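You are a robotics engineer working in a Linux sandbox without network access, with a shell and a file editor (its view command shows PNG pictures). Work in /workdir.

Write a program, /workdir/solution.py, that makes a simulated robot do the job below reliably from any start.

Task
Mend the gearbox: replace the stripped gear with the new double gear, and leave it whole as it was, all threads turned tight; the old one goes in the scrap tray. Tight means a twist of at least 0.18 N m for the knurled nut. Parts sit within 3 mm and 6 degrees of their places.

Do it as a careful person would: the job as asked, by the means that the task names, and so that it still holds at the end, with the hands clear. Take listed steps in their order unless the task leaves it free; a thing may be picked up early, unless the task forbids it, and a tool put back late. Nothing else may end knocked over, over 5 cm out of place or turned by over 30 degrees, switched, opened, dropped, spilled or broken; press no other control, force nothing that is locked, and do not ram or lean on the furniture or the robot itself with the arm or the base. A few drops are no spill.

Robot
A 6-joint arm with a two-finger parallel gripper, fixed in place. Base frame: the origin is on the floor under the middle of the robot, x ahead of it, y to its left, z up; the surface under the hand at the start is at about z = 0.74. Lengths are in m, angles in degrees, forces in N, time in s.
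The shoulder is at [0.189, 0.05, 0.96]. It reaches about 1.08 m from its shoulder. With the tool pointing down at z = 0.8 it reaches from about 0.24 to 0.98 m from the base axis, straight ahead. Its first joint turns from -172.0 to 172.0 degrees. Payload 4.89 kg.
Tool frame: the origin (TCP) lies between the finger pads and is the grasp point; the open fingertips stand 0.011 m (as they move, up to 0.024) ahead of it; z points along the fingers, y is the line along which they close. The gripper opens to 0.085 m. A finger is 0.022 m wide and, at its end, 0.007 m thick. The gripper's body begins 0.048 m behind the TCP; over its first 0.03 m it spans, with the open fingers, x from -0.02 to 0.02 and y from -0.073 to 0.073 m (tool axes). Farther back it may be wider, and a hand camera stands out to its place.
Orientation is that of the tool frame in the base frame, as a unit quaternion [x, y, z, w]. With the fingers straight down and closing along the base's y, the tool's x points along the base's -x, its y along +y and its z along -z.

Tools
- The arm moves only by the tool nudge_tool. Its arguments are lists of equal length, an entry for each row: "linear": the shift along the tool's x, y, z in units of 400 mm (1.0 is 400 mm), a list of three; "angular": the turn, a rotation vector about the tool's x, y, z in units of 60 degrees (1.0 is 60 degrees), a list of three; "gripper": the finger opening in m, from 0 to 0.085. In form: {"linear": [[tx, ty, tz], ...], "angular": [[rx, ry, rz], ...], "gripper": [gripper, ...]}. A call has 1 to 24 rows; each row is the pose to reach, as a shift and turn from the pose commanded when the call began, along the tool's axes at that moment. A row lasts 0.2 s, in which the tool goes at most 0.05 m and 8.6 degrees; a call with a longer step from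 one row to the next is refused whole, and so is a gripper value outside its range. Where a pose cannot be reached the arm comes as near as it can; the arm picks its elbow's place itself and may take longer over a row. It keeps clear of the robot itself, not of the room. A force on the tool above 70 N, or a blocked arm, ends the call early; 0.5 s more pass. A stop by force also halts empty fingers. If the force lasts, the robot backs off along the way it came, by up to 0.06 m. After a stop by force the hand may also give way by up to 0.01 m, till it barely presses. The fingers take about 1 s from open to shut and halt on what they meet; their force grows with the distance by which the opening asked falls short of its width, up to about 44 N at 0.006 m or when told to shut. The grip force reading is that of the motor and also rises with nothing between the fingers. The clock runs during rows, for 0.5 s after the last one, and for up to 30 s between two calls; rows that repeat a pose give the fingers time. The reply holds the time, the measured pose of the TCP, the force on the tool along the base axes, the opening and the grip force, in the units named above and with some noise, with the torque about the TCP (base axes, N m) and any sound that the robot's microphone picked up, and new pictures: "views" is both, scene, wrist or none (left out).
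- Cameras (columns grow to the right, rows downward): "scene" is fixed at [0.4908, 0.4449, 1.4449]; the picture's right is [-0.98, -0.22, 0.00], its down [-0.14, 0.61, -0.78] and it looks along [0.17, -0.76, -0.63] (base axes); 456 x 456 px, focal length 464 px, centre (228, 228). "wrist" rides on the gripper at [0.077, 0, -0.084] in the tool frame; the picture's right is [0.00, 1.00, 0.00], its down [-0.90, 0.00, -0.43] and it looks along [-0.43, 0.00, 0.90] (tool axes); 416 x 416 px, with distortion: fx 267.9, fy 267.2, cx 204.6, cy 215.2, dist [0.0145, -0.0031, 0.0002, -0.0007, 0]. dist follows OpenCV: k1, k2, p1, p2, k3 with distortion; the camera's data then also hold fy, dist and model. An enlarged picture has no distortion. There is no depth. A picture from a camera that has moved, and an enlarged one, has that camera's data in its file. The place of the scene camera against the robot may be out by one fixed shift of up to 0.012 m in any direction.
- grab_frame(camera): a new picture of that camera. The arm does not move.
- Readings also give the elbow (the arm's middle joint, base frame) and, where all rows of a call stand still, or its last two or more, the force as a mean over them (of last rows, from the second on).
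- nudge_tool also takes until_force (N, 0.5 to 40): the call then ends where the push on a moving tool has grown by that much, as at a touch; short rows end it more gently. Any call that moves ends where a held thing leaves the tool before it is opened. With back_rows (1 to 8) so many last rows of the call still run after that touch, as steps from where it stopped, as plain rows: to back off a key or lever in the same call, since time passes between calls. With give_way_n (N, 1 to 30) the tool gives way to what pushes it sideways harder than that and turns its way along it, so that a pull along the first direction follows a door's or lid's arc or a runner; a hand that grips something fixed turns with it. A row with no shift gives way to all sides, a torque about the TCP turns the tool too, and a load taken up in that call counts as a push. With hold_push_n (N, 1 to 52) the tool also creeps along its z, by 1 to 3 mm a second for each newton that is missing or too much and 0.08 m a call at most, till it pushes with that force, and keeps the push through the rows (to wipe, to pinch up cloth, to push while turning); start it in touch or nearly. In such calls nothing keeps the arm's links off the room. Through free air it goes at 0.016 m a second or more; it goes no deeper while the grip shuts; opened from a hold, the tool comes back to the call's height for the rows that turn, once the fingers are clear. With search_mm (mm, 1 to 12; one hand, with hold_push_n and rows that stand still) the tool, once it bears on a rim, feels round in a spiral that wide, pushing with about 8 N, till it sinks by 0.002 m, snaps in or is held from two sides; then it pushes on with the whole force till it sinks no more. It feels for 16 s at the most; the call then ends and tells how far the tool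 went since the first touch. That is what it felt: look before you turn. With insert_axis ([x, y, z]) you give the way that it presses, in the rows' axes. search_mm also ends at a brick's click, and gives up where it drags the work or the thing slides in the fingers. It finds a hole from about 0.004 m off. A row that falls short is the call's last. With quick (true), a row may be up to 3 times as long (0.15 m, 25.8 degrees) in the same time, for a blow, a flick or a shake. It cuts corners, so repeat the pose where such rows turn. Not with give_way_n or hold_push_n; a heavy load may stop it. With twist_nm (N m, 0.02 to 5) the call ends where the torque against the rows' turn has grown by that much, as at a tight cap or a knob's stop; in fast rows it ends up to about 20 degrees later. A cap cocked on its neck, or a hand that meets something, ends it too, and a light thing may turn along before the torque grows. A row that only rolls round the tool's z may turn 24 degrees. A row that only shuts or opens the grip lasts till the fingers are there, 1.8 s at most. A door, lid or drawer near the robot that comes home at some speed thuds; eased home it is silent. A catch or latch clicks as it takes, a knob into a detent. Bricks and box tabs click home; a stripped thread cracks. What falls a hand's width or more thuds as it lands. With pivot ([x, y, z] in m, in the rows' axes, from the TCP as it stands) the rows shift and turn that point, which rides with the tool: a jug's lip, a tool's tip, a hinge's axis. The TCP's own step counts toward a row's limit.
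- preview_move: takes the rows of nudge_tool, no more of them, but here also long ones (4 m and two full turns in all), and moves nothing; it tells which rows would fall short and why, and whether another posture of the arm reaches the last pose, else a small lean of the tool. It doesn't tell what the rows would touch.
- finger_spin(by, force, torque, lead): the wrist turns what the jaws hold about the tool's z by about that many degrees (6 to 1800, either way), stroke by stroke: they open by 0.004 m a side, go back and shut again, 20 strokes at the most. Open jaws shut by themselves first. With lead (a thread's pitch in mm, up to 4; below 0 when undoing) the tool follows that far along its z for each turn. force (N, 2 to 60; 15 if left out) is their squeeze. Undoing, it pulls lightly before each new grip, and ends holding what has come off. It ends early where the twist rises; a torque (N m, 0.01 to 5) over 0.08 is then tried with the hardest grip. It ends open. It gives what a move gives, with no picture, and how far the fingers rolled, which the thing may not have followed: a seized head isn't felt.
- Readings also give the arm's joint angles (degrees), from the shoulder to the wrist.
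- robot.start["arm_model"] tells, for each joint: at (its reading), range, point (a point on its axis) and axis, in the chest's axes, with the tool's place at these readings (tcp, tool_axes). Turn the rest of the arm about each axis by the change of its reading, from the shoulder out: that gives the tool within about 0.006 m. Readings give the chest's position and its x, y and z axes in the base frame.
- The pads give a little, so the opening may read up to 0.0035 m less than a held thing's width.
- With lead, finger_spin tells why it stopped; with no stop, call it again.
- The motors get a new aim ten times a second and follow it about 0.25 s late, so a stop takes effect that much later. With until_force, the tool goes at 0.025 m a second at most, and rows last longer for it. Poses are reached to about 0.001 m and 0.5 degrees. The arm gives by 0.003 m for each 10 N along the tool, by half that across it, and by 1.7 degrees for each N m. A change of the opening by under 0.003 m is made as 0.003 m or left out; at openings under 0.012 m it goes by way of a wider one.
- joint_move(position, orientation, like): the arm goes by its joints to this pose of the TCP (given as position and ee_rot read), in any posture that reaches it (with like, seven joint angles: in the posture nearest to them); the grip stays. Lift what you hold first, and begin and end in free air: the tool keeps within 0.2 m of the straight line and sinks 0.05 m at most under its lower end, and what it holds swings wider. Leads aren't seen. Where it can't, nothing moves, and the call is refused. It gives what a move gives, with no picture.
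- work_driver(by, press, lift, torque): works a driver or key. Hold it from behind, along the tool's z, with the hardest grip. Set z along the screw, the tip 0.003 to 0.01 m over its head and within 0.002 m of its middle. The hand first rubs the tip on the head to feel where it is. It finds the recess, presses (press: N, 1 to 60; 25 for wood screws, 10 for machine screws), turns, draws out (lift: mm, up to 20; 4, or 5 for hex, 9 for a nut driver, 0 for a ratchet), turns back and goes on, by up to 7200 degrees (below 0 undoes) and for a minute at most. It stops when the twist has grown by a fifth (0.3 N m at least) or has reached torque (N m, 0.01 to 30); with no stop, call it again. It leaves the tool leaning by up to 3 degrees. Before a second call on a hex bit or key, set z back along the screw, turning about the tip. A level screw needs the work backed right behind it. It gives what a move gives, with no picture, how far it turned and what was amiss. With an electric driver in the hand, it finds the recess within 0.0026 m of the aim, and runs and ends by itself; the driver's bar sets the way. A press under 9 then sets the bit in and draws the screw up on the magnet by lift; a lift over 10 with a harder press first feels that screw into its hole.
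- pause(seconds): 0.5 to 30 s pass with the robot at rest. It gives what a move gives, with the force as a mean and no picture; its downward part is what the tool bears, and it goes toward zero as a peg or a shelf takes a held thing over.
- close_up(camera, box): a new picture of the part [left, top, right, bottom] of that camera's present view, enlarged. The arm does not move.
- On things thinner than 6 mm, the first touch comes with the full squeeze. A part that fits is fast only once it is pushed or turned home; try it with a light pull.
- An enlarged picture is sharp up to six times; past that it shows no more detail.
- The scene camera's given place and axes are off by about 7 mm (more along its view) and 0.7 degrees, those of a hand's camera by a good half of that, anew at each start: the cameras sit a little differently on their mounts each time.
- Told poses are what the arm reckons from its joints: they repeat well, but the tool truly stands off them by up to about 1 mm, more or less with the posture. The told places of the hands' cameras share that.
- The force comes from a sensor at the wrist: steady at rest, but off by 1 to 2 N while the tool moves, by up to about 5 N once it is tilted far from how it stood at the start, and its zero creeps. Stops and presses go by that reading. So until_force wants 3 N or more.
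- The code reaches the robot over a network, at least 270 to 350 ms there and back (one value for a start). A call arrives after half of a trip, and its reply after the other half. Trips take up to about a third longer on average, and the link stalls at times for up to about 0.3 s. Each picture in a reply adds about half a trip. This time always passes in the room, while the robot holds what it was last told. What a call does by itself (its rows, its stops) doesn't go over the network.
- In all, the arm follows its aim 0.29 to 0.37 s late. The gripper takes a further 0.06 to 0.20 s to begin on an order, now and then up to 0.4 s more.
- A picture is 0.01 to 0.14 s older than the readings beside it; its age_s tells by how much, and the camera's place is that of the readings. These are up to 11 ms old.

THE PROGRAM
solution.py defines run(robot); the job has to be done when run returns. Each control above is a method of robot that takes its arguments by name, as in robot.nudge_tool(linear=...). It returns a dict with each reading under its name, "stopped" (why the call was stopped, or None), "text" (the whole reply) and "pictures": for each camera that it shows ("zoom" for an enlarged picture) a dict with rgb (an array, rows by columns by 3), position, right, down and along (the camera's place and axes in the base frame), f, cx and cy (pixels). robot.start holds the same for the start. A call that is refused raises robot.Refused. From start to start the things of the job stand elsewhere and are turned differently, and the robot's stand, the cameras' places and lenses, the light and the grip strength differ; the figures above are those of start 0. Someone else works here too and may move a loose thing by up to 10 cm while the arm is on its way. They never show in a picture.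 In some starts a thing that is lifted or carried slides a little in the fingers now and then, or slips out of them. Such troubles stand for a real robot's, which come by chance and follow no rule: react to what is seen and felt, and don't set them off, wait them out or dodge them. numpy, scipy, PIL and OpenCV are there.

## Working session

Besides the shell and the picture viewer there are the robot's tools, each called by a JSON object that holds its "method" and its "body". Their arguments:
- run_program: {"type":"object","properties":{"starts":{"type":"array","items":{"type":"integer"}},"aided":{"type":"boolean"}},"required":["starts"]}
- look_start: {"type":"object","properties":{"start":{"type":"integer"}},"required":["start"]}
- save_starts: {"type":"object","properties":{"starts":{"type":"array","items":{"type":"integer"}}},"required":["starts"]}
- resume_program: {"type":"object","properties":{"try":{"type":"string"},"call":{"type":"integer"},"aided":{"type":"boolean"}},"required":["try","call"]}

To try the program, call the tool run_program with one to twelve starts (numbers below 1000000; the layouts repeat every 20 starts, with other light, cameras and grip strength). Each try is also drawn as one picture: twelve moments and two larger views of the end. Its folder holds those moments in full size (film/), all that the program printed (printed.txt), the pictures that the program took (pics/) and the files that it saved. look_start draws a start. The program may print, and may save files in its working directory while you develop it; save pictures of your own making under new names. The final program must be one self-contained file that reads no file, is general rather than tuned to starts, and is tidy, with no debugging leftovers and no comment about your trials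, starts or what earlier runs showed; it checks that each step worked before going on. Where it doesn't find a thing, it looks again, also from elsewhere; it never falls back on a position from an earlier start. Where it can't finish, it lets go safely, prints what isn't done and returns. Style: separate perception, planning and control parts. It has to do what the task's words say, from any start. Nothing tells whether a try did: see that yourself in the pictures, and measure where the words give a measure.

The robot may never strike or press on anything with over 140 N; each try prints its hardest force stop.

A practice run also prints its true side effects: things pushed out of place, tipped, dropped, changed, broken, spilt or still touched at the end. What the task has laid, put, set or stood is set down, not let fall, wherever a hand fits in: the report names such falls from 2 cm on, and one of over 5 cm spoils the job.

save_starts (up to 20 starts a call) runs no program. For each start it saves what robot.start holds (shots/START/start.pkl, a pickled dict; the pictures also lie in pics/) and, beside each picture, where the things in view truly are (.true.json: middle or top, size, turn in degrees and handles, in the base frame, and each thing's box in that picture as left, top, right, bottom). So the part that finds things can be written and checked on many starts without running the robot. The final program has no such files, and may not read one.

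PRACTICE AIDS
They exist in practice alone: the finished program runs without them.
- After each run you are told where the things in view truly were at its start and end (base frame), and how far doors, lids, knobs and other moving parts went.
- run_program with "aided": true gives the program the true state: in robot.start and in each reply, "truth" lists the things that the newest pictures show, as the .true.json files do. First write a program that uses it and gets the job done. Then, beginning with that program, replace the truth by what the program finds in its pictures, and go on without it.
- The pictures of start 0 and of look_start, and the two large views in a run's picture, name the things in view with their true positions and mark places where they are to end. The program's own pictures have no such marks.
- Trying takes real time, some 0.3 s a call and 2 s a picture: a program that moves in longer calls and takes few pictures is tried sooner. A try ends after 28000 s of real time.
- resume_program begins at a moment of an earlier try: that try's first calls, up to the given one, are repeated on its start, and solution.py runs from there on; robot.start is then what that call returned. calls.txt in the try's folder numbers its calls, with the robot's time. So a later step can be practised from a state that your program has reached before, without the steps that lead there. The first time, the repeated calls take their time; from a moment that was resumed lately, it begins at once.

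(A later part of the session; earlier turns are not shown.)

```bash
cd /workdir; cat src/b_see.py
```

```text
# ======================================================================================
# Perception
# ======================================================================================

GOOD_FIT = 0.55         # share of a part's outline that has to agree with its pose


class Colour:
    """How a material looks: a range of hue, saturation and value, or any value below `gloom`; and a
    mix of red, green and blue that is higher on it than around it, or with `either_way` just different."""

    def __init__(self, mix, hue=(0, 360), saturation=(0, 1), value=(0.12, np.inf), gloom=0, either_way=False):
        self.mix, self.either_way = np.array(mix, np.float32), either_way
        self.hue, self.saturation, self.value, self.gloom = hue, saturation, value, gloom

    def mask(self, picture):
        h, s, v = np.moveaxis(picture.hsv, -1, 0)
        within = ((h - self.hue[0]) % 360 <= self.hue[1] - self.hue[0]) \
            & (s >= self.saturation[0]) & (s <= self.saturation[1]) & (v >= self.value[0]) & (v <= self.value[1])
        return (within | (v < self.gloom)) & picture.clear

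    def contrast(self, picture):
        return cv2.GaussianBlur(picture.rgb @ self.mix, (0, 0), 0.9)

    def strength(self, fall):
        """How much a fall of the contrast, going off the part, speaks for an edge."""
        return np.abs(fall) if self.either_way else fall


TEAL = Colour([-1, 0.5, 0.5], hue=(168, 209), saturation=(0.3, 1))
METAL = Colour([1, -0.3, -0.3], saturation=(0, 0.28), value=(0.3, np.inf))
GREEN = Colour([0, 1, -1], hue=(95, 162), saturation=(0.33, 1))
BLUE = Colour([0, -1, 1], hue=(208, 240), saturation=(0.42, 1))
ORANGE = Colour([1, 0, -1], hue=(11, 34), saturation=(0.42, 1))
BRASS = Colour([0.5, 0.5, -1], hue=(34, 65), saturation=(0.4, 1))
RED = Colour([1, -1, 0], hue=(-20, 11), saturation=(0.33, 1))
BLACK = Colour([0, -0.5, -0.5], saturation=(0, 0.33), value=(0, 0.53), gloom=0.2)
DULL = Colour([0, -0.5, -0.5], saturation=(0, 0.33), value=(0, 0.68))
GREY = Colour([1, -0.3, -0.3], saturation=(0, 0.28))
BRIGHT = Colour([0.33, 0.33, 0.33])
ANY_SHADE = Colour([0.33, 0.33, 0.33], either_way=True)
BOARD_RGB = np.array([62, 115, 134])        # the board under neutral light


def told_camera(shot):
    axes = np.column_stack([shot["right"], shot["down"], shot["along"]])
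    return Pose(shot["position"], Rotation.from_matrix(axes))


class Picture:
    """A picture without distortion. `mount` corrects the camera's told pose and `gains` its colours;
    `blockers` are convex point sets, such as the hand, behind which nothing is seen."""

    def __init__(self, shot, mount=Pose(), blockers=(), gains=1.0):
        self.rgb = (np.asarray(shot["rgb"], float) * gains).astype(np.float32)
        self.hsv = cv2.cvtColor(cv2.GaussianBlur(self.rgb, (0, 0), 0.7) / 255, cv2.COLOR_RGB2HSV)
        self.focal = shot["f"]
        self.centre = np.array([shot["cx"], shot["cy"]]) - 0.5
        self.told = told_camera(shot)
        self.camera = self.told * mount
        self.clear = ~self.draw(blockers, grow=2)

    def project(self, points, camera=None):
        camera = camera or self.camera
        local = (points - camera.p) @ camera.rot.as_matrix()
        return local[..., :2] / np.maximum(local[..., 2:], 5 * MM) * self.focal + self.centre

    def cast(self, z, pixels=None):
        """The points at height z that pixels show; all pixels if none are given."""
        if pixels is None:
            pixels = np.moveaxis(np.indices(self.clear.shape)[::-1], 0, -1)
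        flat = (pixels - self.centre) / self.focal
        rays = np.concatenate([flat, np.ones_like(flat[..., :1])], axis=-1) @ self.camera.rot.as_matrix().T
        return self.camera.p + rays * (z - self.camera.p[2]) / np.minimum(rays[..., 2:], -1e-3)

    def scale(self, point):
        """Pixels per metre at a point."""
        return self.focal / max(self.camera.inv().apply(point)[2], 0.02)

    def draw(self, solids, grow=0, fine=1):
        """The mask of convex point sets, `fine` times as large as the picture."""
        canvas = np.zeros(np.array(self.rgb.shape[:2]) * fine, np.uint8)
        for solid in solids:
            fill(canvas, (self.project(solid) + 0.5) * fine - 0.5)
        if grow:
            canvas = cv2.dilate(canvas, np.ones((2 * grow + 1,) * 2, np.uint8))
        return canvas > 0


def fill(canvas, pixels, value=1.0):
    """Paints the convex hull of pixel positions (column, row)."""
    hull = cv2.convexHull(np.rint(np.clip(pixels, -3e4, 3e4) * 8).astype(np.int32))
    return cv2.fillConvexPoly(canvas, hull, float(value), shift=3)


def disc(radius):
    return cv2.getStructuringElement(cv2.MORPH_ELLIPSE, (2 * radius + 1,) * 2)


def patches(mask):
    """The pixel positions (column, row) of each connected patch of a mask, the largest first."""
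    _, labels, stats, _ = cv2.connectedComponentsWithStats(mask.astype(np.uint8))
    largest = 1 + np.argsort(-stats[1:, cv2.CC_STAT_AREA])[:40]
    return [np.argwhere(labels == label)[:, ::-1] for label in largest]


def sample(image, pixels, order=1):
    """The image's values at pixel positions (column, row); 0 outside it."""
    return map_coordinates(np.asarray(image, np.float32), [pixels[..., 1], pixels[..., 0]], order=order)


class Plan:
    """A grid on a horizontal plane, onto which pictures are laid out as seen from above."""

    def __init__(self, centre, half, z, cell):
        self.cell = cell
        steps = np.arange(-round(half / cell), round(half / cell) + 1) * cell
        x, y = np.meshgrid(centre[0] + steps, centre[1] + steps)
        self.points = np.stack([x, y, np.full_like(x, z)], axis=-1)

    def cells(self, points):
        """The (column, row) positions of points on the grid."""
        return (points[..., :2] - self.points[0, 0, :2]) / self.cell

    def read(self, image, points):
        """The values of an image on the grid at points; those of its border outside it."""
        cells = np.clip(np.rint(self.cells(points)).astype(int), 0, len(image) - 1)
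        return image[cells[..., 1], cells[..., 0]]

    def lay(self, picture, mask):
        return sample(mask, picture.project(self.points))

    def stamp(self, outline, yaw, size):
        """A footprint, turned by yaw, as a square image of 2 * size + 1 cells."""
        corners = level([0, 0, 0], yaw).apply(stretch(outline, 0, 0))[:, :2] / self.cell + size
        return fill(np.zeros((2 * size + 1,) * 2, np.float32), corners)


def total(image, stamp):
    """At each cell, the sum of the image under the stamp."""
    return cv2.filter2D(np.asarray(image, np.float32), -1, stamp, borderType=cv2.BORDER_CONSTANT)


def find_board(picture, z):
    """The pose of the teal project board (x along its length) or None, and whether all of it is seen."""
    plan = Plan([0.5, 0.0], 1.2, z, 4 * MM)
    teal = (plan.lay(picture, TEAL.mask(picture)) > 0.5).astype(np.uint8)
    found = patches(cv2.morphologyEx(teal, cv2.MORPH_OPEN, np.ones((5, 5), np.uint8)))
    if not found or len(found[0]) * plan.cell ** 2 < 0.15 * BOARD_SIZE.prod():
        return None, False
    points = plan.points[found[0][:, 1], found[0][:, 0], :2]
    centre, (length, width), angle = cv2.minAreaRect(points.astype(np.float32))
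    whole = np.abs(np.sort([length, width])[::-1] - BOARD_SIZE).max() < 30 * MM
    return level([*centre, z], (angle + (90 if width > length else 0)) * DEG), whole


def board_mask(picture, board, margin=0.0):
    return beyond(board, BOARD_SIZE, picture.cast(board.p[2])) < -margin


def white_balance(picture, board):
    """Gains that give the board its neutral colour. Red, of which it has little, follows the others."""
    gains = BOARD_RGB / np.median(picture.rgb[board_mask(picture, board) & TEAL.mask(picture)], axis=0)
    return np.array([gains.mean(), *gains[1:]])


def find_footprints(picture, shape, mask, z, centre, reach, least=0.55):
    """Rough level poses of a part that rests at height z near `centre`, best first: the places
    where its footprint is filled by the mask and the ring around it is not."""
    cell = np.clip(shape.radius / 25, 1 * MM, 2 * MM)
    plan = Plan(centre, reach + shape.radius + 10 * MM, z + shape.waist, cell)
    filled, seen = plan.lay(picture, mask), plan.lay(picture, picture.clear)
    size = round((shape.radius + 10 * MM) / cell)
    yaws = np.arange(0, 180, 4) * DEG if shape.oblong else [0.0]
    scores = []
    for yaw in yaws:
        inner = plan.stamp(shape.footprint, yaw, size)
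        outer = cv2.dilate(inner, disc(round(8 * MM / cell))) - inner
        inside = total(filled, inner) / np.maximum(total(seen, inner), 0.7 * inner.sum())
        around = total(filled, outer) / np.maximum(total(seen, outer), 0.3 * outer.sum())
        scores.append(inside - around)
    best, best_yaw = np.max(scores, axis=0), np.argmax(scores, axis=0)
    best[np.linalg.norm(plan.points[..., :2] - centre[:2], axis=-1) > reach] = -1
    found = []
    while best.max() > least and len(found) < 4:
        at = np.unravel_index(best.argmax(), best.shape)
        found.append(level([*plan.points[at][:2], z], yaws[best_yaw[at]]))
        best[np.linalg.norm(plan.points - plan.points[at], axis=-1) < shape.radius] = -1
    return found


def project_edges(picture, pose, edges):
    """Pixel positions of a part's edge points, and the unit normals there that point off the part."""
    points, outward = edges[:, :3], edges[:, 3:] * 0.1 * MM
    pixels = picture.project(pose.apply(points))
    along = picture.project(pose.apply(points + np.cross(UP, outward))) - pixels
    normals = along[:, ::-1] * [1, -1] / np.maximum(np.linalg.norm(along, axis=1, keepdims=True), 1e-9)
    side = np.sum((picture.project(pose.apply(points + outward)) - pixels) * normals, axis=1)
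    return pixels, normals * np.where(side < 0, -1, 1)[:, None]


def visible_edges(picture, shape, pose, hidden_by=()):
    """The edge points that lie on the part's outline in the picture, and those of its holes' rims."""
    body = picture.draw([pose.apply(solid) for solid in shape.solids], fine=3)
    clear = picture.clear & ~picture.draw(hidden_by, grow=1)
    clear[:3], clear[-3:], clear[:, :3], clear[:, -3:] = False, False, False, False
    pixels, normals = project_edges(picture, pose, shape.edges)
    outline = sample(clear, pixels, 0) > 0
    for distance in (1.0, 2.5):
        outline &= sample(body, (pixels + distance * normals) * 3 + 1, 0) == 0
    rims = sample(clear, picture.project(pose.apply(shape.rims[:, :3])), 0) > 0
    return shape.edges[outline], shape.rims[rims]


def find_edges(picture, colour, pixels, normals, reach):
    """Where the strongest edge of a colour lies along each normal, and how strong it is."""
    image = colour.contrast(picture)
    steps = np.arange(-np.ceil(reach) - 0.5, np.ceil(reach) + 0.6, 0.5)
    line = pixels[:, None] + steps[None, :, None] * normals[:, None]
    across = (normals[:, ::-1] * [1, -1])[:, None]
    profile = np.mean([sample(image, line + k * across) for k in (-1, 0, 1)], axis=0)
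    fall = colour.strength(profile[:, :-2] - profile[:, 2:])
    peak = fall.argmax(axis=1).clip(1, fall.shape[1] - 2)
    a, b, c = (fall[np.arange(len(peak)), peak + k] for k in (-1, 0, 1))
    offset = steps[peak + 1] + 0.25 * np.clip((a - c) / np.minimum(a - 2 * b + c, -1e-6), -2, 2)
    return pixels + offset[:, None] * normals, b


class Matches:
    """Edge points of a part, each paired with the nearest edge of the right kind in a picture."""

    def __init__(self, picture, shape, colour, pose, reach, hidden_by=(), holes=True):
        outline, rims = visible_edges(picture, shape, pose, hidden_by)
        self.picture, self.scale, self.expected = picture, picture.scale(pose.p), len(outline)
        rows = [np.zeros((0, 8))]
        for edges, look, on_outline in ((outline, colour, 1), (rims, BRIGHT, 0)):
            if len(edges) and (on_outline or holes):
                pixels, normals = project_edges(picture, pose, edges)
                found, fall = find_edges(picture, look, pixels, normals, max(reach * self.scale, 1.5))
                strong = fall > max(2.5, 0.2 * np.percentile(fall, 75))
                rows.append(np.column_stack([edges[:, :3], found, normals,
                                             np.full(len(edges), on_outline)])[strong])
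        rows = np.vstack(rows)
        self.points, self.found, self.normals = rows[:, :3], rows[:, 3:5], rows[:, 5:7]
        self.on_outline = rows[:, 7] > 0

    def errors(self, pose, swell=0.0, camera=None):
        """Distances from the part's edges to those found; glare makes an outline `swell`."""
        pixels = self.picture.project(pose.apply(self.points), camera)
        return np.sum((self.found - pixels) * self.normals, axis=1) / self.scale - swell * self.on_outline

    def residuals(self, pose, swell, camera=None, slack=0.15 * MM):
        """Weighted errors that pay little heed to stray edges."""
        errors = self.errors(pose, swell, camera) / slack
        weight = np.sqrt(60 / max(len(errors), 60)) * slack / (0.15 * MM)
        return weight * np.sign(errors) * np.sqrt(np.log1p(errors ** 2))

    def agreement(self, pose, swell, camera=None):
        """The share of the expected outline that is there."""
        close = np.abs(self.errors(pose, swell, camera)) < max(0.35 * MM, 0.8 / self.scale)
        return np.sum(close & self.on_outline) / max(self.expected, 20)


def align(picture, shape, colour, guess, reach, hidden_by=()):
    """The shift across the picture and the turn that lay the part's outline best on the edges."""
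    image = colour.contrast(picture)
    slope_v, slope_u = np.gradient(image)
    scale = picture.scale(guess.p)
    steps = np.arange(-reach, reach + 1e-9, max(0.4 * MM, 1 / scale)) * scale
    shifts = np.array(list(itertools.product(steps, steps)))
    turns = {0: [0.0], np.pi: np.arange(-4, 4.1, 0.8) * DEG}.get(
        shape.period, np.linspace(-0.5, 0.5, 8, endpoint=False) * shape.period)
    best = (-np.inf, guess)
    for turn in turns:
        pose = guess.turned(turn)
        outline = visible_edges(picture, shape, pose, hidden_by)[0]
        if len(outline) < 10:
            continue
        pixels, normals = project_edges(picture, pose, outline[::max(1, len(outline) // 150)])
        at = pixels[None] + shifts[:, None]
        fall = -sample(slope_u, at, 0) * normals[:, 0] - sample(slope_v, at, 0) * normals[:, 1]
        scores = np.tanh(colour.strength(fall) / 8).mean(axis=1)
        if scores.max() > best[0]:
            steer = np.column_stack([picture.project(pose.p + axis * MM) - picture.project(pose.p)
                                     for axis in np.eye(3)[:2]]) / MM
            best = (scores.max(), pose.shifted([*np.linalg.solve(steer, shifts[scores.argmax()]), 0]))
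    return best[1]


def fit(picture, shape, colour, guess, reach, height_play=0.0, hinge=(0, 0, 0), hidden_by=(), holes=True):
    """The pose of a part from its edges, and the share of its outline that agrees with that pose.
    Its height is that of the guess, give or take the play; it may tilt a little about the hinge's direction."""
    start = align(picture, shape, colour, guess, reach, hidden_by)
    spin = start.rot.apply(UP) * bool(shape.period)

    def unpack(y):
        turn = y[3] * 3 * DEG * np.array(hinge) + y[4] * 5 * DEG * spin
        return start.varied([y[0] * reach, y[1] * reach, y[2] * height_play, *turn]), y[5] * 0.15 * MM

    x = np.zeros(6)
    for search in np.array([1.5, 1.0, 0.6, 0.6]) * MM:
        matches = Matches(picture, shape, colour, unpack(x)[0], search, hidden_by, holes)
        x = least_squares(lambda y: np.append(matches.residuals(*unpack(y), slack=search / 3), y), x).x
    return unpack(x)[0], matches.agreement(*unpack(x))


def tooth_phase(picture, colour, top, teeth=SMALL_TEETH):
    """The direction of one tooth of a small gear, from the pattern of its top face."""
    angle = np.arange(240) * 2 * np.pi / 240
    ring = np.array([[top + radius * heading(a) for a in angle] for radius in np.arange(8.5, 11, 0.5) * MM])
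    pixels = picture.project(ring)
    values, seen = sample(colour.contrast(picture), pixels), sample(picture.clear, pixels, 0)
    values = (values - np.sum(values * seen) / max(seen.sum(), 1)) * seen
    return np.angle(np.sum(values * np.exp(1j * teeth * angle))) / teeth


def measure_flat(picture, shape, colour, near):
    """The pose of a part that rests level near a point, or None. Its x runs towards the big hole
    of the bridge, and along both a big and a small tooth of a double gear."""
    for guess in find_footprints(picture, shape, colour.mask(picture), near[2], near, 25 * MM):
        if shape is BRIDGE_SHAPE:
            hole, metal = stretch(circle(5 * MM, OUTPUT_SEAT[0]), shape.height, shape.height), METAL.mask(picture)
            guess = min((guess, guess.turned(np.pi)), key=lambda g: metal[picture.draw([g.apply(hole)])].sum())
        pose, agreement = fit(picture, shape, colour, guess, 4 * MM)
        if agreement > GOOD_FIT:
            if shape is DOUBLE_SHAPE:
                small = tooth_phase(picture, BRIGHT, pose.apply([0, 0, shape.height]))
                pose = min((pose.turned(k * BIG_PITCH) for k in range(BIG_TEETH // 2)),
                           key=lambda p: abs(wrap(p.yaw - small, SMALL_PITCH)))
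            return pose
    return None


def measure_held(picture, shape, colour, guess, hinge):
    """The pose of a part in fingers that close along `hinge`, or None. One picture tells little
    about its height, so that is kept as expected unless the part has plainly slid."""
    pose, agreement = fit(picture, shape, colour, guess, 5 * MM, hinge=hinge)
    if agreement < 0.75 or np.linalg.norm(np.cross(pose.p - guess.p, hinge)) > 1.3 * MM:
        pose, agreement = fit(picture, shape, colour, guess, 5 * MM, 3 * MM, hinge)
    return pose if agreement > GOOD_FIT else None


def gearbox_works(frame):
    return [frame.apply(solid) for solid in GEARBOX_WORKS]


def find_gearbox(picture, board):
    """The pose of the gearbox's plate, x along it either way, in a picture of the board; or None."""
    mask = board_mask(picture, board) & picture.clear & ~TEAL.mask(picture) & ~RED.mask(picture)
    for guess in find_footprints(picture, PLATE_SHAPE, mask, board.p[2] + PLATE_ABOVE_BOARD, board.p, 0.3, 0.35):
        pose, agreement = fit(picture, PLATE_SHAPE, METAL, guess, 10 * MM, 3 * MM, hidden_by=gearbox_works(guess))
        if agreement > GOOD_FIT:
            return pose.at_height(guess.p[2])
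    return None


def face_output_gear(picture, frame):
    """The frame with its x towards the blue gear, or None if that is not plain to see."""
    blue = BLUE.mask(picture)
    frames = [frame, frame.turned(np.pi)]
    shares = [blue[picture.draw([OUTPUT_SHAPE.surroundings(f * Pose(OUTPUT_SEAT), 0)])].mean() for f in frames]
    return frames[np.argmax(shares)] if max(shares) > 0.05 + 2 * min(shares) else None


def find_tray(picture, board, last=None):
    """The pose of the scrap tray or None; it is sought first where it was last."""
    if last is not None:
        pose, agreement = fit(picture, TRAY_SHAPE, RED, last, 12 * MM)
        if agreement > 0.8:
            return pose
    for guess in find_footprints(picture, TRAY_SHAPE, RED.mask(picture), board.p[2], board.p, 0.42, 0.45):
        pose, agreement = fit(picture, TRAY_SHAPE, RED, guess, 12 * MM)
        return pose if agreement > GOOD_FIT else guess
    return None


def find_fixtures(picture, board, things):
    """Prisms round whatever stands on the board besides the known things."""
    known = picture.draw([solid for _, solid in things], grow=4)
    strange = board_mask(picture, board, 8 * MM) & picture.clear & ~TEAL.mask(picture) & ~known
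    z = board.p[2]
    return [stretch(picture.cast(z + FIXTURE_HEIGHT / 2, cv2.convexHull(patch.astype(np.int32))[:, 0])[:, :2],
                    z, z + FIXTURE_HEIGHT) for patch in patches(strange) if len(patch) >= 3]


def calibrate(pictures, frame):
    """The hand camera's true place on its mount, and the gearbox's pose, from pictures of the
    plate taken with the hand turned different ways. Also gives the worst picture's agreement."""
    plays = np.array([8 * MM] * 3 + [1 * DEG] * 3 + [20 * MM] * 2 + [0.01 * MM] + [0.3 * DEG] * 2
                     + [5 * DEG] + [0.3 * MM] * len(pictures))
    starts = [align(picture, PLATE_SHAPE, METAL, frame, 20 * MM, gearbox_works(frame)) for picture in pictures]
    matches = [Matches(picture, PLATE_SHAPE, METAL, start, 4 * MM, gearbox_works(start))
               for picture, start in zip(pictures, starts)]

    def unpack(y):
        return Pose().varied(y[:6] * plays[:6]), frame.varied(y[6:12] * plays[6:12]), (y * plays)[12:]

    def residuals(y, slack):
        mount, pose, swells = unpack(y)
        return np.concatenate([y] + [m.residuals(pose, swell, m.picture.told * mount, slack)
                                     for m, swell in zip(matches, swells)])

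    x = np.zeros(len(plays))
    for search in np.array([12, 4, 2, 1, 1]) * MM:
        x = least_squares(residuals, x, args=(search / 4,)).x
        mount, pose, swells = unpack(x)
        for picture in pictures:
            picture.camera = picture.told * mount
        matches = [Matches(picture, PLATE_SHAPE, METAL, pose, min(search, 3 * MM), gearbox_works(pose))
                   for picture in pictures]
    return mount, level(pose.p, pose.yaw), min(m.agreement(pose, s) for m, s in zip(matches, swells))


def evidence(picture, colour, board, things, z):
    """For each pixel, whether a part of a colour, at about height z, is there (1) or is not (-1).
    It is 0 where one of the known things, given as (colour, solid), looks alike or may hide it."""
    on_board, seen = board_mask(picture, board, 3 * MM), colour.mask(picture)
    margin = max(2, round(1.5 * MM * picture.scale(picture.cast(z, picture.centre))))
    alike = ~on_board & (colour is METAL)
    for look, solid in sorted(things, key=lambda thing: thing[1][:, 2].max()):
        same = look is colour or (look is GREY and colour in (METAL, BLACK))
        alike[picture.draw([solid], grow=margin * same)] = same
    hidden = picture.draw([solid for _, solid in things if solid[:, 2].max() > z]) | ~picture.clear
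    if colour is BLACK:         # its faces may shine
        seen |= GREY.mask(picture) & on_board & ~picture.draw([solid for _, solid in things], grow=margin)
        hidden |= DULL.mask(picture)
    return (seen & ~alike).astype(np.float32) - (~seen & ~hidden)


def shows(picture, signs, shape, pose):
    """Whether the evidence in a picture leaves a part at its pose."""
    return signs[picture.draw([pose.apply(solid) for solid in shape.bulk])].sum() >= 0


def find_blobs(picture, signs, shape, z):
    """The middles of the patches of evidence that might be a part, as pixel positions."""
    area = shape.area * picture.scale(picture.cast(z, picture.centre)) ** 2
    return [patch.mean(axis=0) for patch in patches(signs > 0) if 0.12 < len(patch) / area < 3]


def climb(merit, x, steps):
    """The local maximum of a function by steps along each axis, which halve when none gains."""
    best = merit(x)
    for _ in range(5):
        gained = True
        while gained:
            gained = False
            for step in (*np.diag(steps)[steps > 0], *-np.diag(steps)[steps > 0]):
                value = merit(x + step)
                if value > best:
                    best, x, gained = value, x + step, True
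        steps = steps / 2
    return best, x


def locate(pictures, shape, colour, board, things, near):
    """The pose of a part that may lie any way up near a point, from its silhouettes; or None."""
    floor, across = board.p[2], np.arange(-30, 31, 3) * MM
    grid = np.array(list(itertools.product(near[0] + across, near[1] + across, floor + np.arange(-6, 88, 3) * MM)))
    votes = [sample(cv2.GaussianBlur(evidence(picture, colour, board, things, floor).clip(0), (0, 0),
                                     10 * MM * picture.scale(near)), picture.project(grid)) for picture in pictures]
    middle = grid[(np.sum(votes, axis=0) - np.max(votes, axis=0)).argmax()]
    views = [(picture, evidence(picture, colour, board, things, middle[2])) for picture in pictures]
    areas = [shape.area * picture.scale(middle) ** 2 * len(views) for picture in pictures]

    def posed(x):
        return Pose(x[:3], Rotation.from_euler("ZYX", x[3:])) * Pose([0, 0, -shape.waist])

    def covered(pose, grow=0):
        solids = [pose.apply(solid) for solid in shape.bulk]
        for picture, signs in views:
            mask = picture.draw(solids, grow=round(grow * picture.scale(middle)))
            if colour is METAL and not grow:        # its sides may mirror the board
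                yield np.where(picture.draw(shape.upper_faces(pose))[mask], signs[mask], signs[mask].clip(-0.2))
            else:
                yield signs[mask]

    def merit(x):
        pose = posed(x)
        gap = (pose.apply(shape.corners)[:, 2].min() - floor) / MM
        sunk = max(-gap - 0.7, 0) * (beyond(board, BOARD_SIZE, pose.p) < 0)
        unlikely = 0.05 * sunk + 0.012 * np.clip(gap - 0.7, 0, 3) + 0.01 * pose.tilt / np.pi
        return sum(signs.sum() / area for signs, area in zip(covered(pose), areas)) - unlikely

    if shape.oblong:
        turns = itertools.product(range(0, 180, 6), (-20, 0, 20), (-45, 0, 45))
    else:
        turns = itertools.product(range(0, 360, 45), (25, 55, 90, 125, 155), [0])
    starts = sorted((np.append(middle, np.array(turn) * DEG) for turn in turns), key=merit)[-6:]
    starts += [np.array([*middle[:2], floor + shape.waist, starts[-1][3], 0, 0]),
               np.array([*middle[:2], floor + shape.height - shape.waist, starts[-1][3], np.pi, 0])]
    steps = np.array([3 * MM] * 3 + [12 * DEG] * 2 + [12 * DEG * shape.oblong])
    pose = posed(max((climb(merit, start, steps) for start in starts), key=lambda peak: peak[0])[1])
    inside, around = (np.concatenate(list(covered(pose, grow))) for grow in (0, 5 * MM))
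    witnesses = sum(signs.sum() > 0.25 * area / len(views) for signs, area in zip(covered(pose), areas))
    if witnesses < 2 or inside.sum() < 0.6 * np.abs(inside).sum() or around.sum() > 1.15 * inside.sum():
        return None
    if shape.oblong and pose.tilt > np.pi / 2:
        pose = pose * Pose([0, 0, shape.height], TOOL_DOWN)
    return pose
```

```bash
cd /workdir; cat dev/t8.py; cat dev/pl.py; cat dev/build.py; cat dev/tail.py; ls runs/017_start2 | head -40
```

```text
exec(open('/workdir/dev/pl.py').read())
run='016_start6'; d=pickle.load(open(f'/workdir/runs/{run}/loc005.pkl','rb')); b=bench_of(d['state']); pl=planner_of(run,b)
p=b.bridge; p.pose=up(d['pose']); b.settle(p,p.pose); print((p.pose.p-b.frame.p)*1e3,p.pose.yaw/DEG)
now=pl.gearbox_view(); t0=time.time()
g=pl.grasp(p,now); print(g and (sh(b,pl,g[0]),lean_of(g[0]),g[1].pose.p),time.time()-t0)
for k in range(3):
    t0=time.time(); s=pl.shove(p); print(s and [sh(b,pl,t) for t in s],time.time()-t0)
    if s: p.shunned.append(s[0].yaw)
for dx in (-52,-60,-70,52,60,70):
  for dy in (0,30):
    p.shunned=[]; p.pose=level(b.frame.p*[1,1,0]+[dx*MM,dy*MM,b.board_z],np.pi/2); t0=time.time()
    g=pl.grasp(p,now); s=pl.shove(p); print(dx,dy,g and (sh(b,pl,g[0]),lean_of(g[0]),g[1].pose.p*1e3),s and [sh(b,pl,t) for t in s],time.time()-t0)
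run='016_start1'; d=pickle.load(open(f'/workdir/runs/{run}/loc002.pkl','rb')); b=bench_of(d['state']); pl=planner_of(run,b)
nut=b.nuts[0]; nut.pose=up(d['pose']); now=pl.gearbox_view()
for k in range(4):
    t0=time.time(); t,h=pl.grasp(nut,now); nut.pose=None; q=pl.parking(h,t); P=q*h.pose; print(sh(b,pl,t),lean_of(t),'->',sh(b,pl,q),lean_of(q),'tilt',P.tilt/DEG,'low',(P.apply(nut.shape.corners)[:,2].min()-b.board_z)*1e3,time.time()-t0)
    if P.tilt<70*DEG: break
    ax=np.cross(UP,P.rot.apply(UP)); ax/=np.linalg.norm(ax); P=P.varied([0,0,0,*(ax*((90*DEG if P.tilt<109*DEG else np.pi)-P.tilt))]); nut.pose=P.raised(b.board_z-P.apply(nut.shape.corners)[:,2].min())
"""helpers: planner from a saved state; exec this"""
exec(open('/workdir/dev/lib.py').read()); exec(open('/workdir/src/c_plan.py').read())
import glob
def bench_of(st):
    b=Bench(); b.board_z=st['z']; board,b.frame,b.tray,_=map(up,st['poses']); b.place_board(board); b.fixtures=[np.array(f) for f in st['fixtures']]
    for p,(s,q,last,t) in zip(b.parts,st['parts']): p.seated=s; p.pose=up(q)
    b.bare=beyond(b.board,BOARD_SIZE,b.plan.points)<0
    return b
def planner_of(run,b):
    s0=eval(open(f'/workdir/runs/{run}/start0.txt').read()); return Planner(b,Reach(s0),up(s0['camera']))
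def sh(b,pl,t): return '%s y%.0f s%.0f tw%.0f'%((t.p-b.frame.p)*1e3,t.yaw/DEG,slant(t)/DEG,pl.reach.twist(t)/DEG)
def lean_of(t): return -np.arcsin(t.rot.apply([1,0,0])[2])/DEG
"""build.py [dev] [stop=N] [resume=runs/xxx:call] [extra=file]"""
import sys
s=''.join(open(f'/workdir/src/{n}.py').read() for n in('a_model','b_see','c_plan','d_control','e_job'))
a=dict(x.split('=') if '=' in x else (x,1) for x in sys.argv[1:])
if 'dev' in a:
    s+=open('/workdir/dev/tail.py').read()
    if 'stop' in a: s+=f"\nSTOP={a['stop']}\n"
    if 'resume' in a:
        run,i=a['resume'].split(':'); st=open(f'/workdir/{run}/state{int(i):03d}.txt').read()
        s+=f"\nRESUME={st}\nSTART0={open(f'/workdir/{run}/start0.txt').read()}\n"
    if 'extra' in a: s+=open(a['extra']).read()
open('/workdir/solution.py','w').write(s)


# ---------------- dev logging (not part of the final program)
import pickle, time as _time, os
import builtins as _b
_LOG = open('log.txt', 'w')
def print(*a):
    _b.print(*a, file=_LOG, flush=True)
    if str(a[0]).startswith(('Stopped', 'Setback', 'TORTURE')): _b.print('#%d' % _S['n'], *a)
np.set_printoptions(precision=2, suppress=True, linewidth=200)
_S = {'n': 0, 'job': None, 'fits': 0, 'locs': 0, 'T0': _time.time()}
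def _show(pose, ref=Pose()):
    if pose is None: return 'None'
    q = ref.inv() * pose; z = q.rot.apply(UP); return '%s yaw %.2f tilt %.1f to %.0f' % (q.p * 1e3, q.yaw / DEG, q.tilt / DEG, np.arctan2(z[1], z[0]) / DEG)
class _Spy:
    def __init__(s, r): s.r = r; s.start = r.start; s.Refused = r.Refused; s.last = r.start; s.seen = {}
    def __getattr__(s, name):
        def call(**k):
            _S['n'] += 1
            r = getattr(s.r, name)(**k)
            if name == 'finger_spin' and 'keys' not in _S: _S['keys'] = 1; print('    keys', {a: b for a, b in r.items() if a not in ('truth', 'text', 'pictures')})
            if 'position' in r:
                s.last = r
                o = {a: b for a, b in k.items() if a not in ('linear', 'angular', 'gripper')}
                extra = [l for l in r['text'].split('\n') if not l.startswith(('t:', 'position', 'ee_rot', 'ft_force', 'mean force', 'torque', 'opening', 'grasp_force', 'joint', 'elbow', 'chest'))]
                ex = ' | '.join(extra).replace("the force on the tool changed by as much as was asked; the commanded pose now lies on the row's line, as far along as the tool got", 'FORCE')
                P = Pose(r['position'], Rotation.from_quat(r['ee_rot']))
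                print('   #%d t%.0f %s %s -> %s yaw%.1f s%.0f F%s Tz%.2f o%.1f %s' % (_S['n'], r['t'], name[:5], o or '', np.array(r['position']) * 1e3, P.yaw / DEG, slant(P) / DEG, np.array(r.get('mean force', r['ft_force'])), r['torque'][2], r['opening'] * 1e3, ex))
            for i, t in enumerate(r.get('truth', [])):
                if any(w in t['name'] for w in ('gear', 'nut', 'bridge', 'tray')) and 'centre' in t and 'board' not in t['name'] and 'leaf' not in t['name']:
                    key = (t['name'], tuple(t['centre']), t.get('yaw'), t.get('tilt'))
                    c = np.array(t['centre']); tp = np.array(s.last.get('position', [0, 0, 0]))
                    if key not in s.seen:
                        s.seen[key] = 1
                        rel = ('rel %s' % (Pose(tp, Rotation.from_quat(s.last['ee_rot'])).inv().apply(c) * 1e3).round(0)) if np.linalg.norm(c - tp) < 0.06 else ''
                        print('      TRUE', *key, rel)
            return r
        return call
def _nm(x): return [n for n, v in globals().items() if v is x][0]
def _pk(p): return None if p is None else (p.p.tolist(), p.rot.as_quat().tolist())
def _up(p): return None if p is None else Pose(p[0], Rotation.from_quat(p[1]))
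def _pic(picture): return dict(rgb=picture.rgb.clip(0, 255).astype(np.uint8), clear=picture.clear, f=picture.focal, c=picture.centre, told=(picture.told.p, picture.told.rot), cam=(picture.camera.p, picture.camera.rot))
_fit = fit
def fit(picture, shape, colour, guess, *a, **k):
    pose, q = _fit(picture, shape, colour, guess, *a, **k)
    nm = _nm(shape); cn = _nm(colour)
    _S['fits'] += 1; j = _S['job']
    print('    fit%d #%d %s %s q%.2f %s | d %s' % (_S['fits'], _S['n'], nm, cn, q, _show(pose), (pose.p - guess.p) * 1e3))
    pickle.dump(dict(_pic(picture), shape=nm, colour=cn, guess=(guess.p, guess.rot), pose=(pose.p, pose.rot), q=q, plays=(a, k), tool=(j.arm.pose.p, j.arm.pose.rot), opening=j.arm.opening, board_z=j.bench.board_z, n=_S['n'], state=_state(j)), open('fit%03d.pkl' % _S['fits'], 'wb'))
    return pose, q
_loc = locate
def locate(pictures, shape, colour, board, things, near):
    t0 = _time.process_time(); pose = _loc(pictures, shape, colour, board, things, near); _S['locs'] += 1
    print('    loc%d #%d %s near %s -> %s mid %s (%.1f s)' % (_S['locs'], _S['n'], _nm(shape), near * 1e3, _show(pose), pose and pose.apply(UP * shape.height / 2) * 1e3, _time.process_time() - t0))
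    pickle.dump(dict(pictures=[_pic(p) for p in pictures], shape=_nm(shape), colour=_nm(colour), board=_pk(board), things=[(_nm(c), s) for c, s in things], near=near, pose=_pk(pose), state=_state(_S['job'])), open('loc%03d.pkl' % _S['locs'], 'wb'))
    return pose
_cal = calibrate
def calibrate(pictures, frame):
    m, f, q = _cal(pictures, frame); print('    calib', len(pictures), m.p * 1e3, m.rot.as_rotvec() / DEG, _show(f), 'q%.2f' % q); return m, f, q
def _state(j):
    b = j.bench
    return dict(left=len(j.steps), n=_S['n'], z=float(b.board_z), gains=j.eyes.gains.tolist(), poses=[_pk(p) for p in (b.board, b.frame, b.tray, j.eyes.mount)], fixtures=[np.round(f, 4).tolist() for f in b.fixtures],
                parts=[(p.seated, _pk(p.pose), None if p.last_place is None else np.array(p.last_place).tolist(), bool(p.tumbled)) for p in b.parts])
def _restore(j, st):
    b = j.bench; b.board_z = st['z']; board, b.frame, b.tray, j.eyes.mount = map(_up, st['poses']); b.place_board(board); j.eyes.gains = np.array(st['gains'])
    b.fixtures = [np.array(f) for f in st['fixtures']]
    for p, (s, q, last, t) in zip(b.parts, st['parts']): p.seated = s; p.pose = _up(q); p.last_place = None if last is None else np.array(last); p.tumbled = t
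    j.steps = j.steps[-st['left']:]; j.measured = True; _S['n'] = st['n']
def _trace(name):
    f = getattr(Job, name)
    def g(self, *a, **k):
        if name == 'sight_gearbox' and self.measured: open('state%03d.txt' % _S['n'], 'w').write(repr(_state(self)))
        print('  >', name, *[getattr(x, 'name', '') for x in a], *(['after', _S['n'], 'real %.0f' % (_time.time() - _S['T0'])] if name == 'sight_gearbox' else [])); r = f(self, *a, **k)
        if name == 'check_grip': print('    held', r, _show(hand_pose([0, 0, 0], 0) * self.hold.pose))
        if name in ('is_home', 'inspect'): print('    =', r)
        if name == 'aim_at': print('    grasp', _show(r[0]), 'slant %.0f' % (slant(r[0]) / DEG), 'w %.0f' % (r[1].grip.width * 1e3), _show(hand_pose([0, 0, 0], 0) * r[1].pose))
        if name == 'take_stock':
            for p in self.bench.parts:
                if not p.seated: print('    stock', p.name, _show(p.pose), 'tumbled' if p.tumbled else '')
        return r
    setattr(Job, name, g)
for _n in [n for n in vars(Job) if callable(getattr(Job, n)) and n not in ('work', 'persist', 'go', 'look_from', 'let_go', 'evidence', 'is_there', 'small_teeth', 'is_scrapped', 'empty_hand') and not n.startswith('_')]: _trace(_n)
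RESUME = START0 = None
STOP = 11
_init = Job.__init__
def _new_init(self, robot):
    _S['job'] = self; _init(self, robot)
    if RESUME: _restore(self, RESUME)
    if STOP < 11: self.steps = self.steps[:STOP - 11]
Job.__init__ = _new_init
_run = run
def run(robot):
    spy = _Spy(robot)
    if START0:
        spy.start = dict(robot.start); spy.start['arm_model'] = START0['arm_model']; spy.start['chest position'] = START0['chest position']; spy.start['chest axes'] = START0['chest axes']
        now = Pose(robot.start['position'], Rotation.from_quat(robot.start['ee_rot'])); cam = now * _up(START0['camera']); m = cam.rot.as_matrix()
        lens = dict(START0['lens'], rgb=np.zeros((416, 416, 3), np.uint8), position=cam.p, right=m[:, 0], down=m[:, 1], along=m[:, 2]); spy.start['pictures'] = {'wrist': lens, 'scene': {'rgb': np.zeros((456, 456, 3), np.uint8)}}
    else:
        d = robot.start; lens = {k: (v.tolist() if hasattr(v, 'tolist') else v) for k, v in d['pictures']['wrist'].items() if k != 'rgb'}
        open('start0.txt', 'w').write(repr(dict(arm_model=d['arm_model'], lens=lens, camera=_pk(Pose(d['position'], Rotation.from_quat(d['ee_rot'])).inv() * told_camera(d['pictures']['wrist'])), **{k: d[k] for k in ('chest position', 'chest axes')})))
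    if START0: open('start0.txt', 'w').write(repr(START0))
    try: _run(spy)
    except Exception:
        import traceback; print(traceback.format_exc()); raise
    _b.print('real', round(_time.time() - _S['T0']), 'calls', _S['n'], 't', spy.last['t'])
calls.txt
film
film.png
fit001.pkl
fit002.pkl
fit003.pkl
fit004.pkl
fit005.pkl
fit006.pkl
fit007.pkl
fit008.pkl
fit009.pkl
fit010.pkl
fit011.pkl
fit012.pkl
fit013.pkl
fit014.pkl
fit015.pkl
fit016.pkl
fit017.pkl
fit018.pkl
fit019.pkl
fit020.pkl
fit021.pkl
fit022.pkl
fit023.pkl
fit024.pkl
fit025.pkl
fit026.pkl
fit027.pkl
fit028.pkl
fit029.pkl
fit030.pkl
fit031.pkl
fit032.pkl
fit033.pkl
fit034.pkl
fit035.pkl
fit036.pkl
fit037.pkl
```

```bash
cd /workdir; grep -n "shove\|TORTURE\|Setback\|Stopped" runs/017_start2/log.txt | head -40; grep -n "shove\|TORTURE\|Setback\|Stopped" runs/017_start13/log.txt | head -40; ls runs/017_start2/*.txt runs/017_start13/*.txt; ls runs/017_start2/loc* runs/017_start13/loc*
```

```text
139:TORTURE drop bearing bridge from 91 mm rel [ 16. 110.]
140:Setback: the part has left the fingers.
410:TORTURE drop bearing bridge from 90 mm rel [111. -20.]
411:Setback: the part has left the fingers.
438:  > shove bearing bridge
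439:Setback: the bearing bridge lay where the hand could not grip it.
463:  > shove bearing bridge
464:Setback: the bearing bridge lay where the hand could not grip it.
488:  > shove bearing bridge
489:Setback: the bearing bridge lay where the hand could not grip it.
513:  > shove bearing bridge
514:Setback: the bearing bridge lay where the hand could not grip it.
538:  > shove bearing bridge
539:Setback: the bearing bridge lay where the hand could not grip it.
563:  > shove bearing bridge
564:Setback: the bearing bridge lay where the hand could not grip it.
588:  > shove bearing bridge
589:Setback: the bearing bridge lay where the hand could not grip it.
613:  > shove bearing bridge
614:Setback: the bearing bridge lay where the hand could not grip it.
638:  > shove bearing bridge
639:Setback: the bearing bridge lay where the hand could not grip it.
663:  > shove bearing bridge
664:Setback: the bearing bridge lay where the hand could not grip it.
688:  > shove bearing bridge
689:Setback: the bearing bridge lay where the hand could not grip it.
710:Stopped: too many attempts have failed. Not done: fit the bridge; fit and tighten the first nut; fit and tighten the second nut; leave the stripped gear in the scrap tray.
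364:TORTURE drop bearing bridge from 91 mm rel [ 0. -0.]
365:Setback: the part has left the fingers.
393:  > shove bearing bridge
398:Setback: the bearing bridge lay where the hand could not grip it.
427:  > shove bearing bridge
432:Setback: the bearing bridge lay where the hand could not grip it.
461:  > shove bearing bridge
467:Setback: the bearing bridge lay where the hand could not grip it.
496:  > shove bearing bridge
502:Setback: the bearing bridge lay where the hand could not grip it.
531:  > shove bearing bridge
532:Setback: the bearing bridge lay where the hand could not grip it.
561:  > shove bearing bridge
562:Setback: the bearing bridge lay where the hand could not grip it.
591:  > shove bearing bridge
592:Setback: the bearing bridge lay where the hand could not grip it.
621:  > shove bearing bridge
627:Setback: the bearing bridge lay where the hand could not grip it.
656:  > shove bearing bridge
662:Setback: the bearing bridge lay where the hand could not grip it.
691:  > shove bearing bridge
697:Setback: the bearing bridge lay where the hand could not grip it.
726:  > shove bearing bridge
731:Setback: the bearing bridge lay where the hand could not grip it.
757:Stopped: too many attempts have failed. Not done: fit the bridge; fit and tighten the first nut; fit and tighten the second nut; leave the stripped gear in the scrap tray.
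runs/017_start13/calls.txt
runs/017_start13/log.txt
runs/017_start13/printed.txt
runs/017_start13/start0.txt
runs/017_start13/state021.txt
runs/017_start13/state040.txt
runs/017_start13/state058.txt
runs/017_start13/state074.txt
runs/017_start13/state090.txt
runs/017_start13/state106.txt
runs/017_start13/state129.txt
runs/017_start13/state151.txt
runs/017_start13/state165.txt
runs/017_start13/state184.txt
runs/017_start13/state204.txt
runs/017_start13/state224.txt
runs/017_start13/state244.txt
runs/017_start13/state260.txt
runs/017_start13/state276.txt
runs/017_start13/state292.txt
runs/017_start13/state312.txt
runs/017_start13/state332.txt
runs/017_start13/state352.txt
runs/017_start13/state372.txt
runs/017_start2/calls.txt
runs/017_start2/log.txt
runs/017_start2/printed.txt
runs/017_start2/start0.txt
runs/017_start2/state021.txt
runs/017_start2/state041.txt
runs/017_start2/state058.txt
runs/017_start2/state069.txt
runs/017_start2/state095.txt
runs/017_start2/state111.txt
runs/017_start2/state132.txt
runs/017_start2/state155.txt
runs/017_start2/state177.txt
runs/017_start2/state189.txt
runs/017_start2/state203.txt
runs/017_start2/state217.txt
runs/017_start2/state231.txt
runs/017_start2/state245.txt
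runs/017_start2/state259.txt
runs/017_start2/state273.txt
runs/017_start2/state287.txt
runs/017_start2/state301.txt
runs/017_start2/state315.txt
runs/017_start2/state329.txt
runs/017_start2/state343.txt
runs/017_start13/loc001.pkl
runs/017_start13/loc002.pkl
runs/017_start13/loc003.pkl
runs/017_start13/loc004.pkl
runs/017_start13/loc005.pkl
runs/017_start13/loc006.pkl
runs/017_start13/loc007.pkl
runs/017_start13/loc008.pkl
runs/017_start13/loc009.pkl
runs/017_start13/loc010.pkl
runs/017_start13/loc011.pkl
runs/017_start13/loc012.pkl
runs/017_start2/loc001.pkl
runs/017_start2/loc002.pkl
runs/017_start2/loc003.pkl
runs/017_start2/loc004.pkl
runs/017_start2/loc005.pkl
runs/017_start2/loc006.pkl
runs/017_start2/loc007.pkl
runs/017_start2/loc008.pkl
runs/017_start2/loc009.pkl
runs/017_start2/loc010.pkl
runs/017_start2/loc011.pkl
runs/017_start2/loc012.pkl
runs/017_start2/loc013.pkl
```

```bash
cd /workdir; sed -n 385,470p runs/017_start13/log.txt | cut -c1-230
```

```text
    = True
    stock knurled nut [ 720.57 -557.28  750.43] yaw -59.91 tilt 0.0 to 0 
    stock knurled nut [ 730.2  -368.15  750.43] yaw -89.89 tilt 0.0 to 0 
    stock bearing bridge [ 692.13 -445.73  756.42] yaw 83.25 tilt 24.8 to -7 tumbled
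    stock stripped gear [ 661.89 -245.18  754.43] yaw -18.15 tilt 0.0 to 0 
  > put_on bearing bridge
  > pick_up bearing bridge
  > aim_at bearing bridge
  > shove bearing bridge
   #181 t800 nudge  -> [ 705.9 -338.4  866.7] yaw173.5 s0 F[0.8 0.  0. ] Tz0.00 o13.1 
   #182 t805 nudge {'until_force': 8.0} -> [ 706.1 -339.1  787.8] yaw173.5 s0 F[1.  0.1 0. ] Tz0.01 o13.1 
   #183 t810 nudge {'until_force': 4.5} -> [ 694.1 -434.   787.9] yaw173.5 s0 F[ 1.4  0.5 -0.2] Tz0.00 o13.1 
   #184 t812 nudge  -> [ 695.2 -428.8  787.7] yaw173.5 s0 F[ 1.2 -0.4  0. ] Tz-0.01 o13.1 
Setback: the bearing bridge lay where the hand could not grip it.
  > take_stock
  > sight_gearbox after 184 real 914
   #185 t813 nudge  -> [ 695.1 -428.6  866.7] yaw173.5 s0 F[ 1.1 -0.2 -0.8] Tz-0.01 o13.1 
   #186 t816 nudge  -> [ 635.4 -457.5  875.9] yaw89.4 s0 F[ 1.2  0.2 -0.3] Tz-0.01 o85.1 
    fit32 #187 PLATE_SHAPE METAL q0.97 [ 634.98 -450.81  785.43] yaw -90.24 tilt 0.0 to 0 | d [-0.07 -0.17  0.  ]
  > survey
   #188 t821 nudge  -> [ 632.  -450.6 1136. ] yaw179.9 s0 F[ 1.4  0.2 -0.8] Tz-0.02 o85.1 
    fit33 #189 TRAY_SHAPE RED q0.93 [ 661.94 -245.17  750.43] yaw 90.07 tilt 0.0 to 0 | d [ 0.14 -0.18  0.  ]
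  > find bearing bridge
  > is_home bearing bridge
    fit34 #189 BRIDGE_SHAPE ANY_SHADE q0.18 [ 639.64 -453.48  810.43] yaw -90.11 tilt 0.0 to 0 | d [ 4.66 -2.67  0.  ]
    = False
   #190 t823 nudge  -> [ 632.  -450.5 1136. ] yaw179.8 s0 F[ 1.1  0.1 -0.5] Tz-0.02 o85.1 
  > inspect bearing bridge 
   #192 t827 nudge  -> [ 662.8 -445.2 1020.4] yaw93.7 s0 F[ 1.  -0.2  0.4] Tz0.03 o85.1 
   #193 t830 nudge  -> [ 694.1 -438.3  905.6] yaw7.1 s0 F[ 0.7 -0.1  0.4] Tz0.01 o85.1 
   #195 t834 nudge  -> [ 625.9 -384.7  905.7] yaw97.0 s0 F[ 1.2 -0.3 -0.7] Tz0.00 o85.1 
   #197 t838 nudge  -> [ 571.5 -451.9  906.1] yaw-172.8 s0 F[ 1.3  0.  -0.2] Tz0.01 o85.1 
   #199 t842 nudge  -> [ 639.8 -506.1  906.3] yaw-82.6 s0 F[0.7 0.  0. ] Tz0.00 o85.1 
    loc2 #200 BRIDGE_SHAPE near [ 632.83 -445.37  800.43] -> [ 692.16 -446.51  755.57] yaw 83.25 tilt 21.0 to -7 mid [ 693.58 -446.68  759.3 ] (2.1 s)
    = True
    stock knurled nut [ 720.57 -557.28  750.43] yaw -59.91 tilt 0.0 to 0 
    stock knurled nut [ 730.2  -368.15  750.43] yaw -89.89 tilt 0.0 to 0 
    stock bearing bridge [ 692.16 -446.51  755.57] yaw 83.25 tilt 21.0 to -7 tumbled
    stock stripped gear [ 661.89 -245.18  754.43] yaw -18.15 tilt 0.0 to 0 
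  > put_on bearing bridge
  > pick_up bearing bridge
  > aim_at bearing bridge
  > shove bearing bridge
   #201 t853 nudge  -> [ 688.2 -554.8  866.9] yaw173.2 s0 F[0.4 0.5 0.1] Tz0.00 o13.1 
   #202 t857 nudge {'until_force': 8.0} -> [ 687.6 -554.7  785.7] yaw173.3 s0 F[ 0.4 -0.2  0.2] Tz0.02 o13.1 
   #203 t862 nudge {'until_force': 4.5} -> [ 697.3 -483.2  785.8] yaw173.3 s0 F[ 0.7 -0.3  0. ] Tz-0.01 o13.1 
   #204 t863 nudge  -> [ 696.  -488.5  786.2] yaw173.2 s0 F[ 1.4 -0.2 -0.2] Tz0.00 o13.1 
Setback: the bearing bridge lay where the hand could not grip it.
  > take_stock
  > sight_gearbox after 204 real 953
   #205 t865 nudge  -> [ 696.1 -488.6  866.6] yaw173.3 s0 F[ 0.9 -0.1 -0.2] Tz-0.02 o13.1 
   #206 t868 nudge  -> [ 636.1 -458.1  876.3] yaw89.7 s0 F[ 1.3 -0.6 -0.5] Tz-0.01 o85.1 
    fit35 #207 PLATE_SHAPE METAL q0.96 [ 635.22 -450.79  785.43] yaw -90.24 tilt 0.0 to 0 | d [0.24 0.03 0.  ]
  > survey
   #208 t872 nudge  -> [ 631.4 -451.3 1136.1] yaw-179.9 s0 F[ 1.  -0.3  0.1] Tz0.00 o85.1 
    fit36 #209 TRAY_SHAPE RED q0.93 [ 662.09 -244.82  750.43] yaw 89.95 tilt 0.0 to 0 | d [0.15 0.36 0.  ]
  > find bearing bridge
  > is_home bearing bridge
    fit37 #209 BRIDGE_SHAPE ANY_SHADE q0.22 [ 630.42 -453.05  810.43] yaw -96.36 tilt 0.0 to 0 | d [-4.8  -2.26  0.  ]
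    = False
   #210 t875 nudge  -> [ 631.4 -451.4 1136. ] yaw180.0 s0 F[ 1.  -0.4  0.2] Tz-0.01 o85.1 
  > inspect bearing bridge 
   #212 t878 nudge  -> [ 697.5 -437.7 1006.3] yaw95.5 s0 F[0.7 0.  0.1] Tz0.02 o85.1 
   #213 t882 nudge  -> [ 763.7 -423.1  875.8] yaw10.6 s0 F[ 1.  -0.1  0.2] Tz0.01 o85.1 
   #215 t886 nudge  -> [ 684.5 -367.6  875.7] yaw100.7 s0 F[0.8 0.  0. ] Tz0.02 o85.1 
   #217 t890 nudge  -> [ 628.1 -446.8  875.9] yaw-169.4 s0 F[1.  0.1 0.1] Tz0.00 o85.1 
   #219 t894 nudge  -> [ 708.1 -502.5  876. ] yaw-79.4 s0 F[ 0.7 -0.1 -0.2] Tz0.00 o85.1 
    loc3 #220 BRIDGE_SHAPE near [ 696.3  -434.92  760.43] -> [ 693.29 -446.29  753.48] yaw 82.50 tilt 13.5 to 172 mid [ 692.36 -446.17  757.37] (3.1 s)
    = True
    stock knurled nut [ 720.57 -557.28  750.43] yaw -59.91 tilt 0.0 to 0 
    stock knurled nut [ 730.2  -368.15  750.43] yaw -89.89 tilt 0.0 to 0 
    stock bearing bridge [ 693.29 -446.29  753.48] yaw 82.50 tilt 13.5 to 172 tumbled
    stock stripped gear [ 661.89 -245.18  754.43] yaw -18.15 tilt 0.0 to 0 
  > put_on bearing bridge
  > pick_up bearing bridge
  > aim_at bearing bridge
  > shove bearing bridge
   #221 t908 nudge  -> [ 686.  -554.1  867. ] yaw172.4 s0 F[1.  0.4 0.3] Tz0.02 o12.5 
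   #222 t912 nudge {'until_force': 8.0} -> [ 686.3 -554.5  782.4] yaw172.4 s0 F[ 1.2 -0.3  0.9] Tz0.00 o12.5 
   #223 t917 nudge {'until_force': 4.5} -> [ 694.4 -490.5  782.6] yaw172.4 s0 F[ 1.1 -0.8  0.1] Tz0.00 o12.5 
      TRUE bearing bridge (0.694, -0.441, 0.754) -97.0 0 rel [ 7. 49. 29.]
   #224 t918 nudge  -> [ 693.9 -496.1  782.3] yaw172.4 s0 F[ 1.2  0.3 -0.2] Tz0.00 o12.5 
Setback: the bearing bridge lay where the hand could not grip it.
  > take_stock
  > sight_gearbox after 224 real 1000
   #225 t920 nudge  -> [ 693.9 -496.1  867.1] yaw172.4 s0 F[ 1.3  0.1 -0.7] Tz0.00 o12.5 
```

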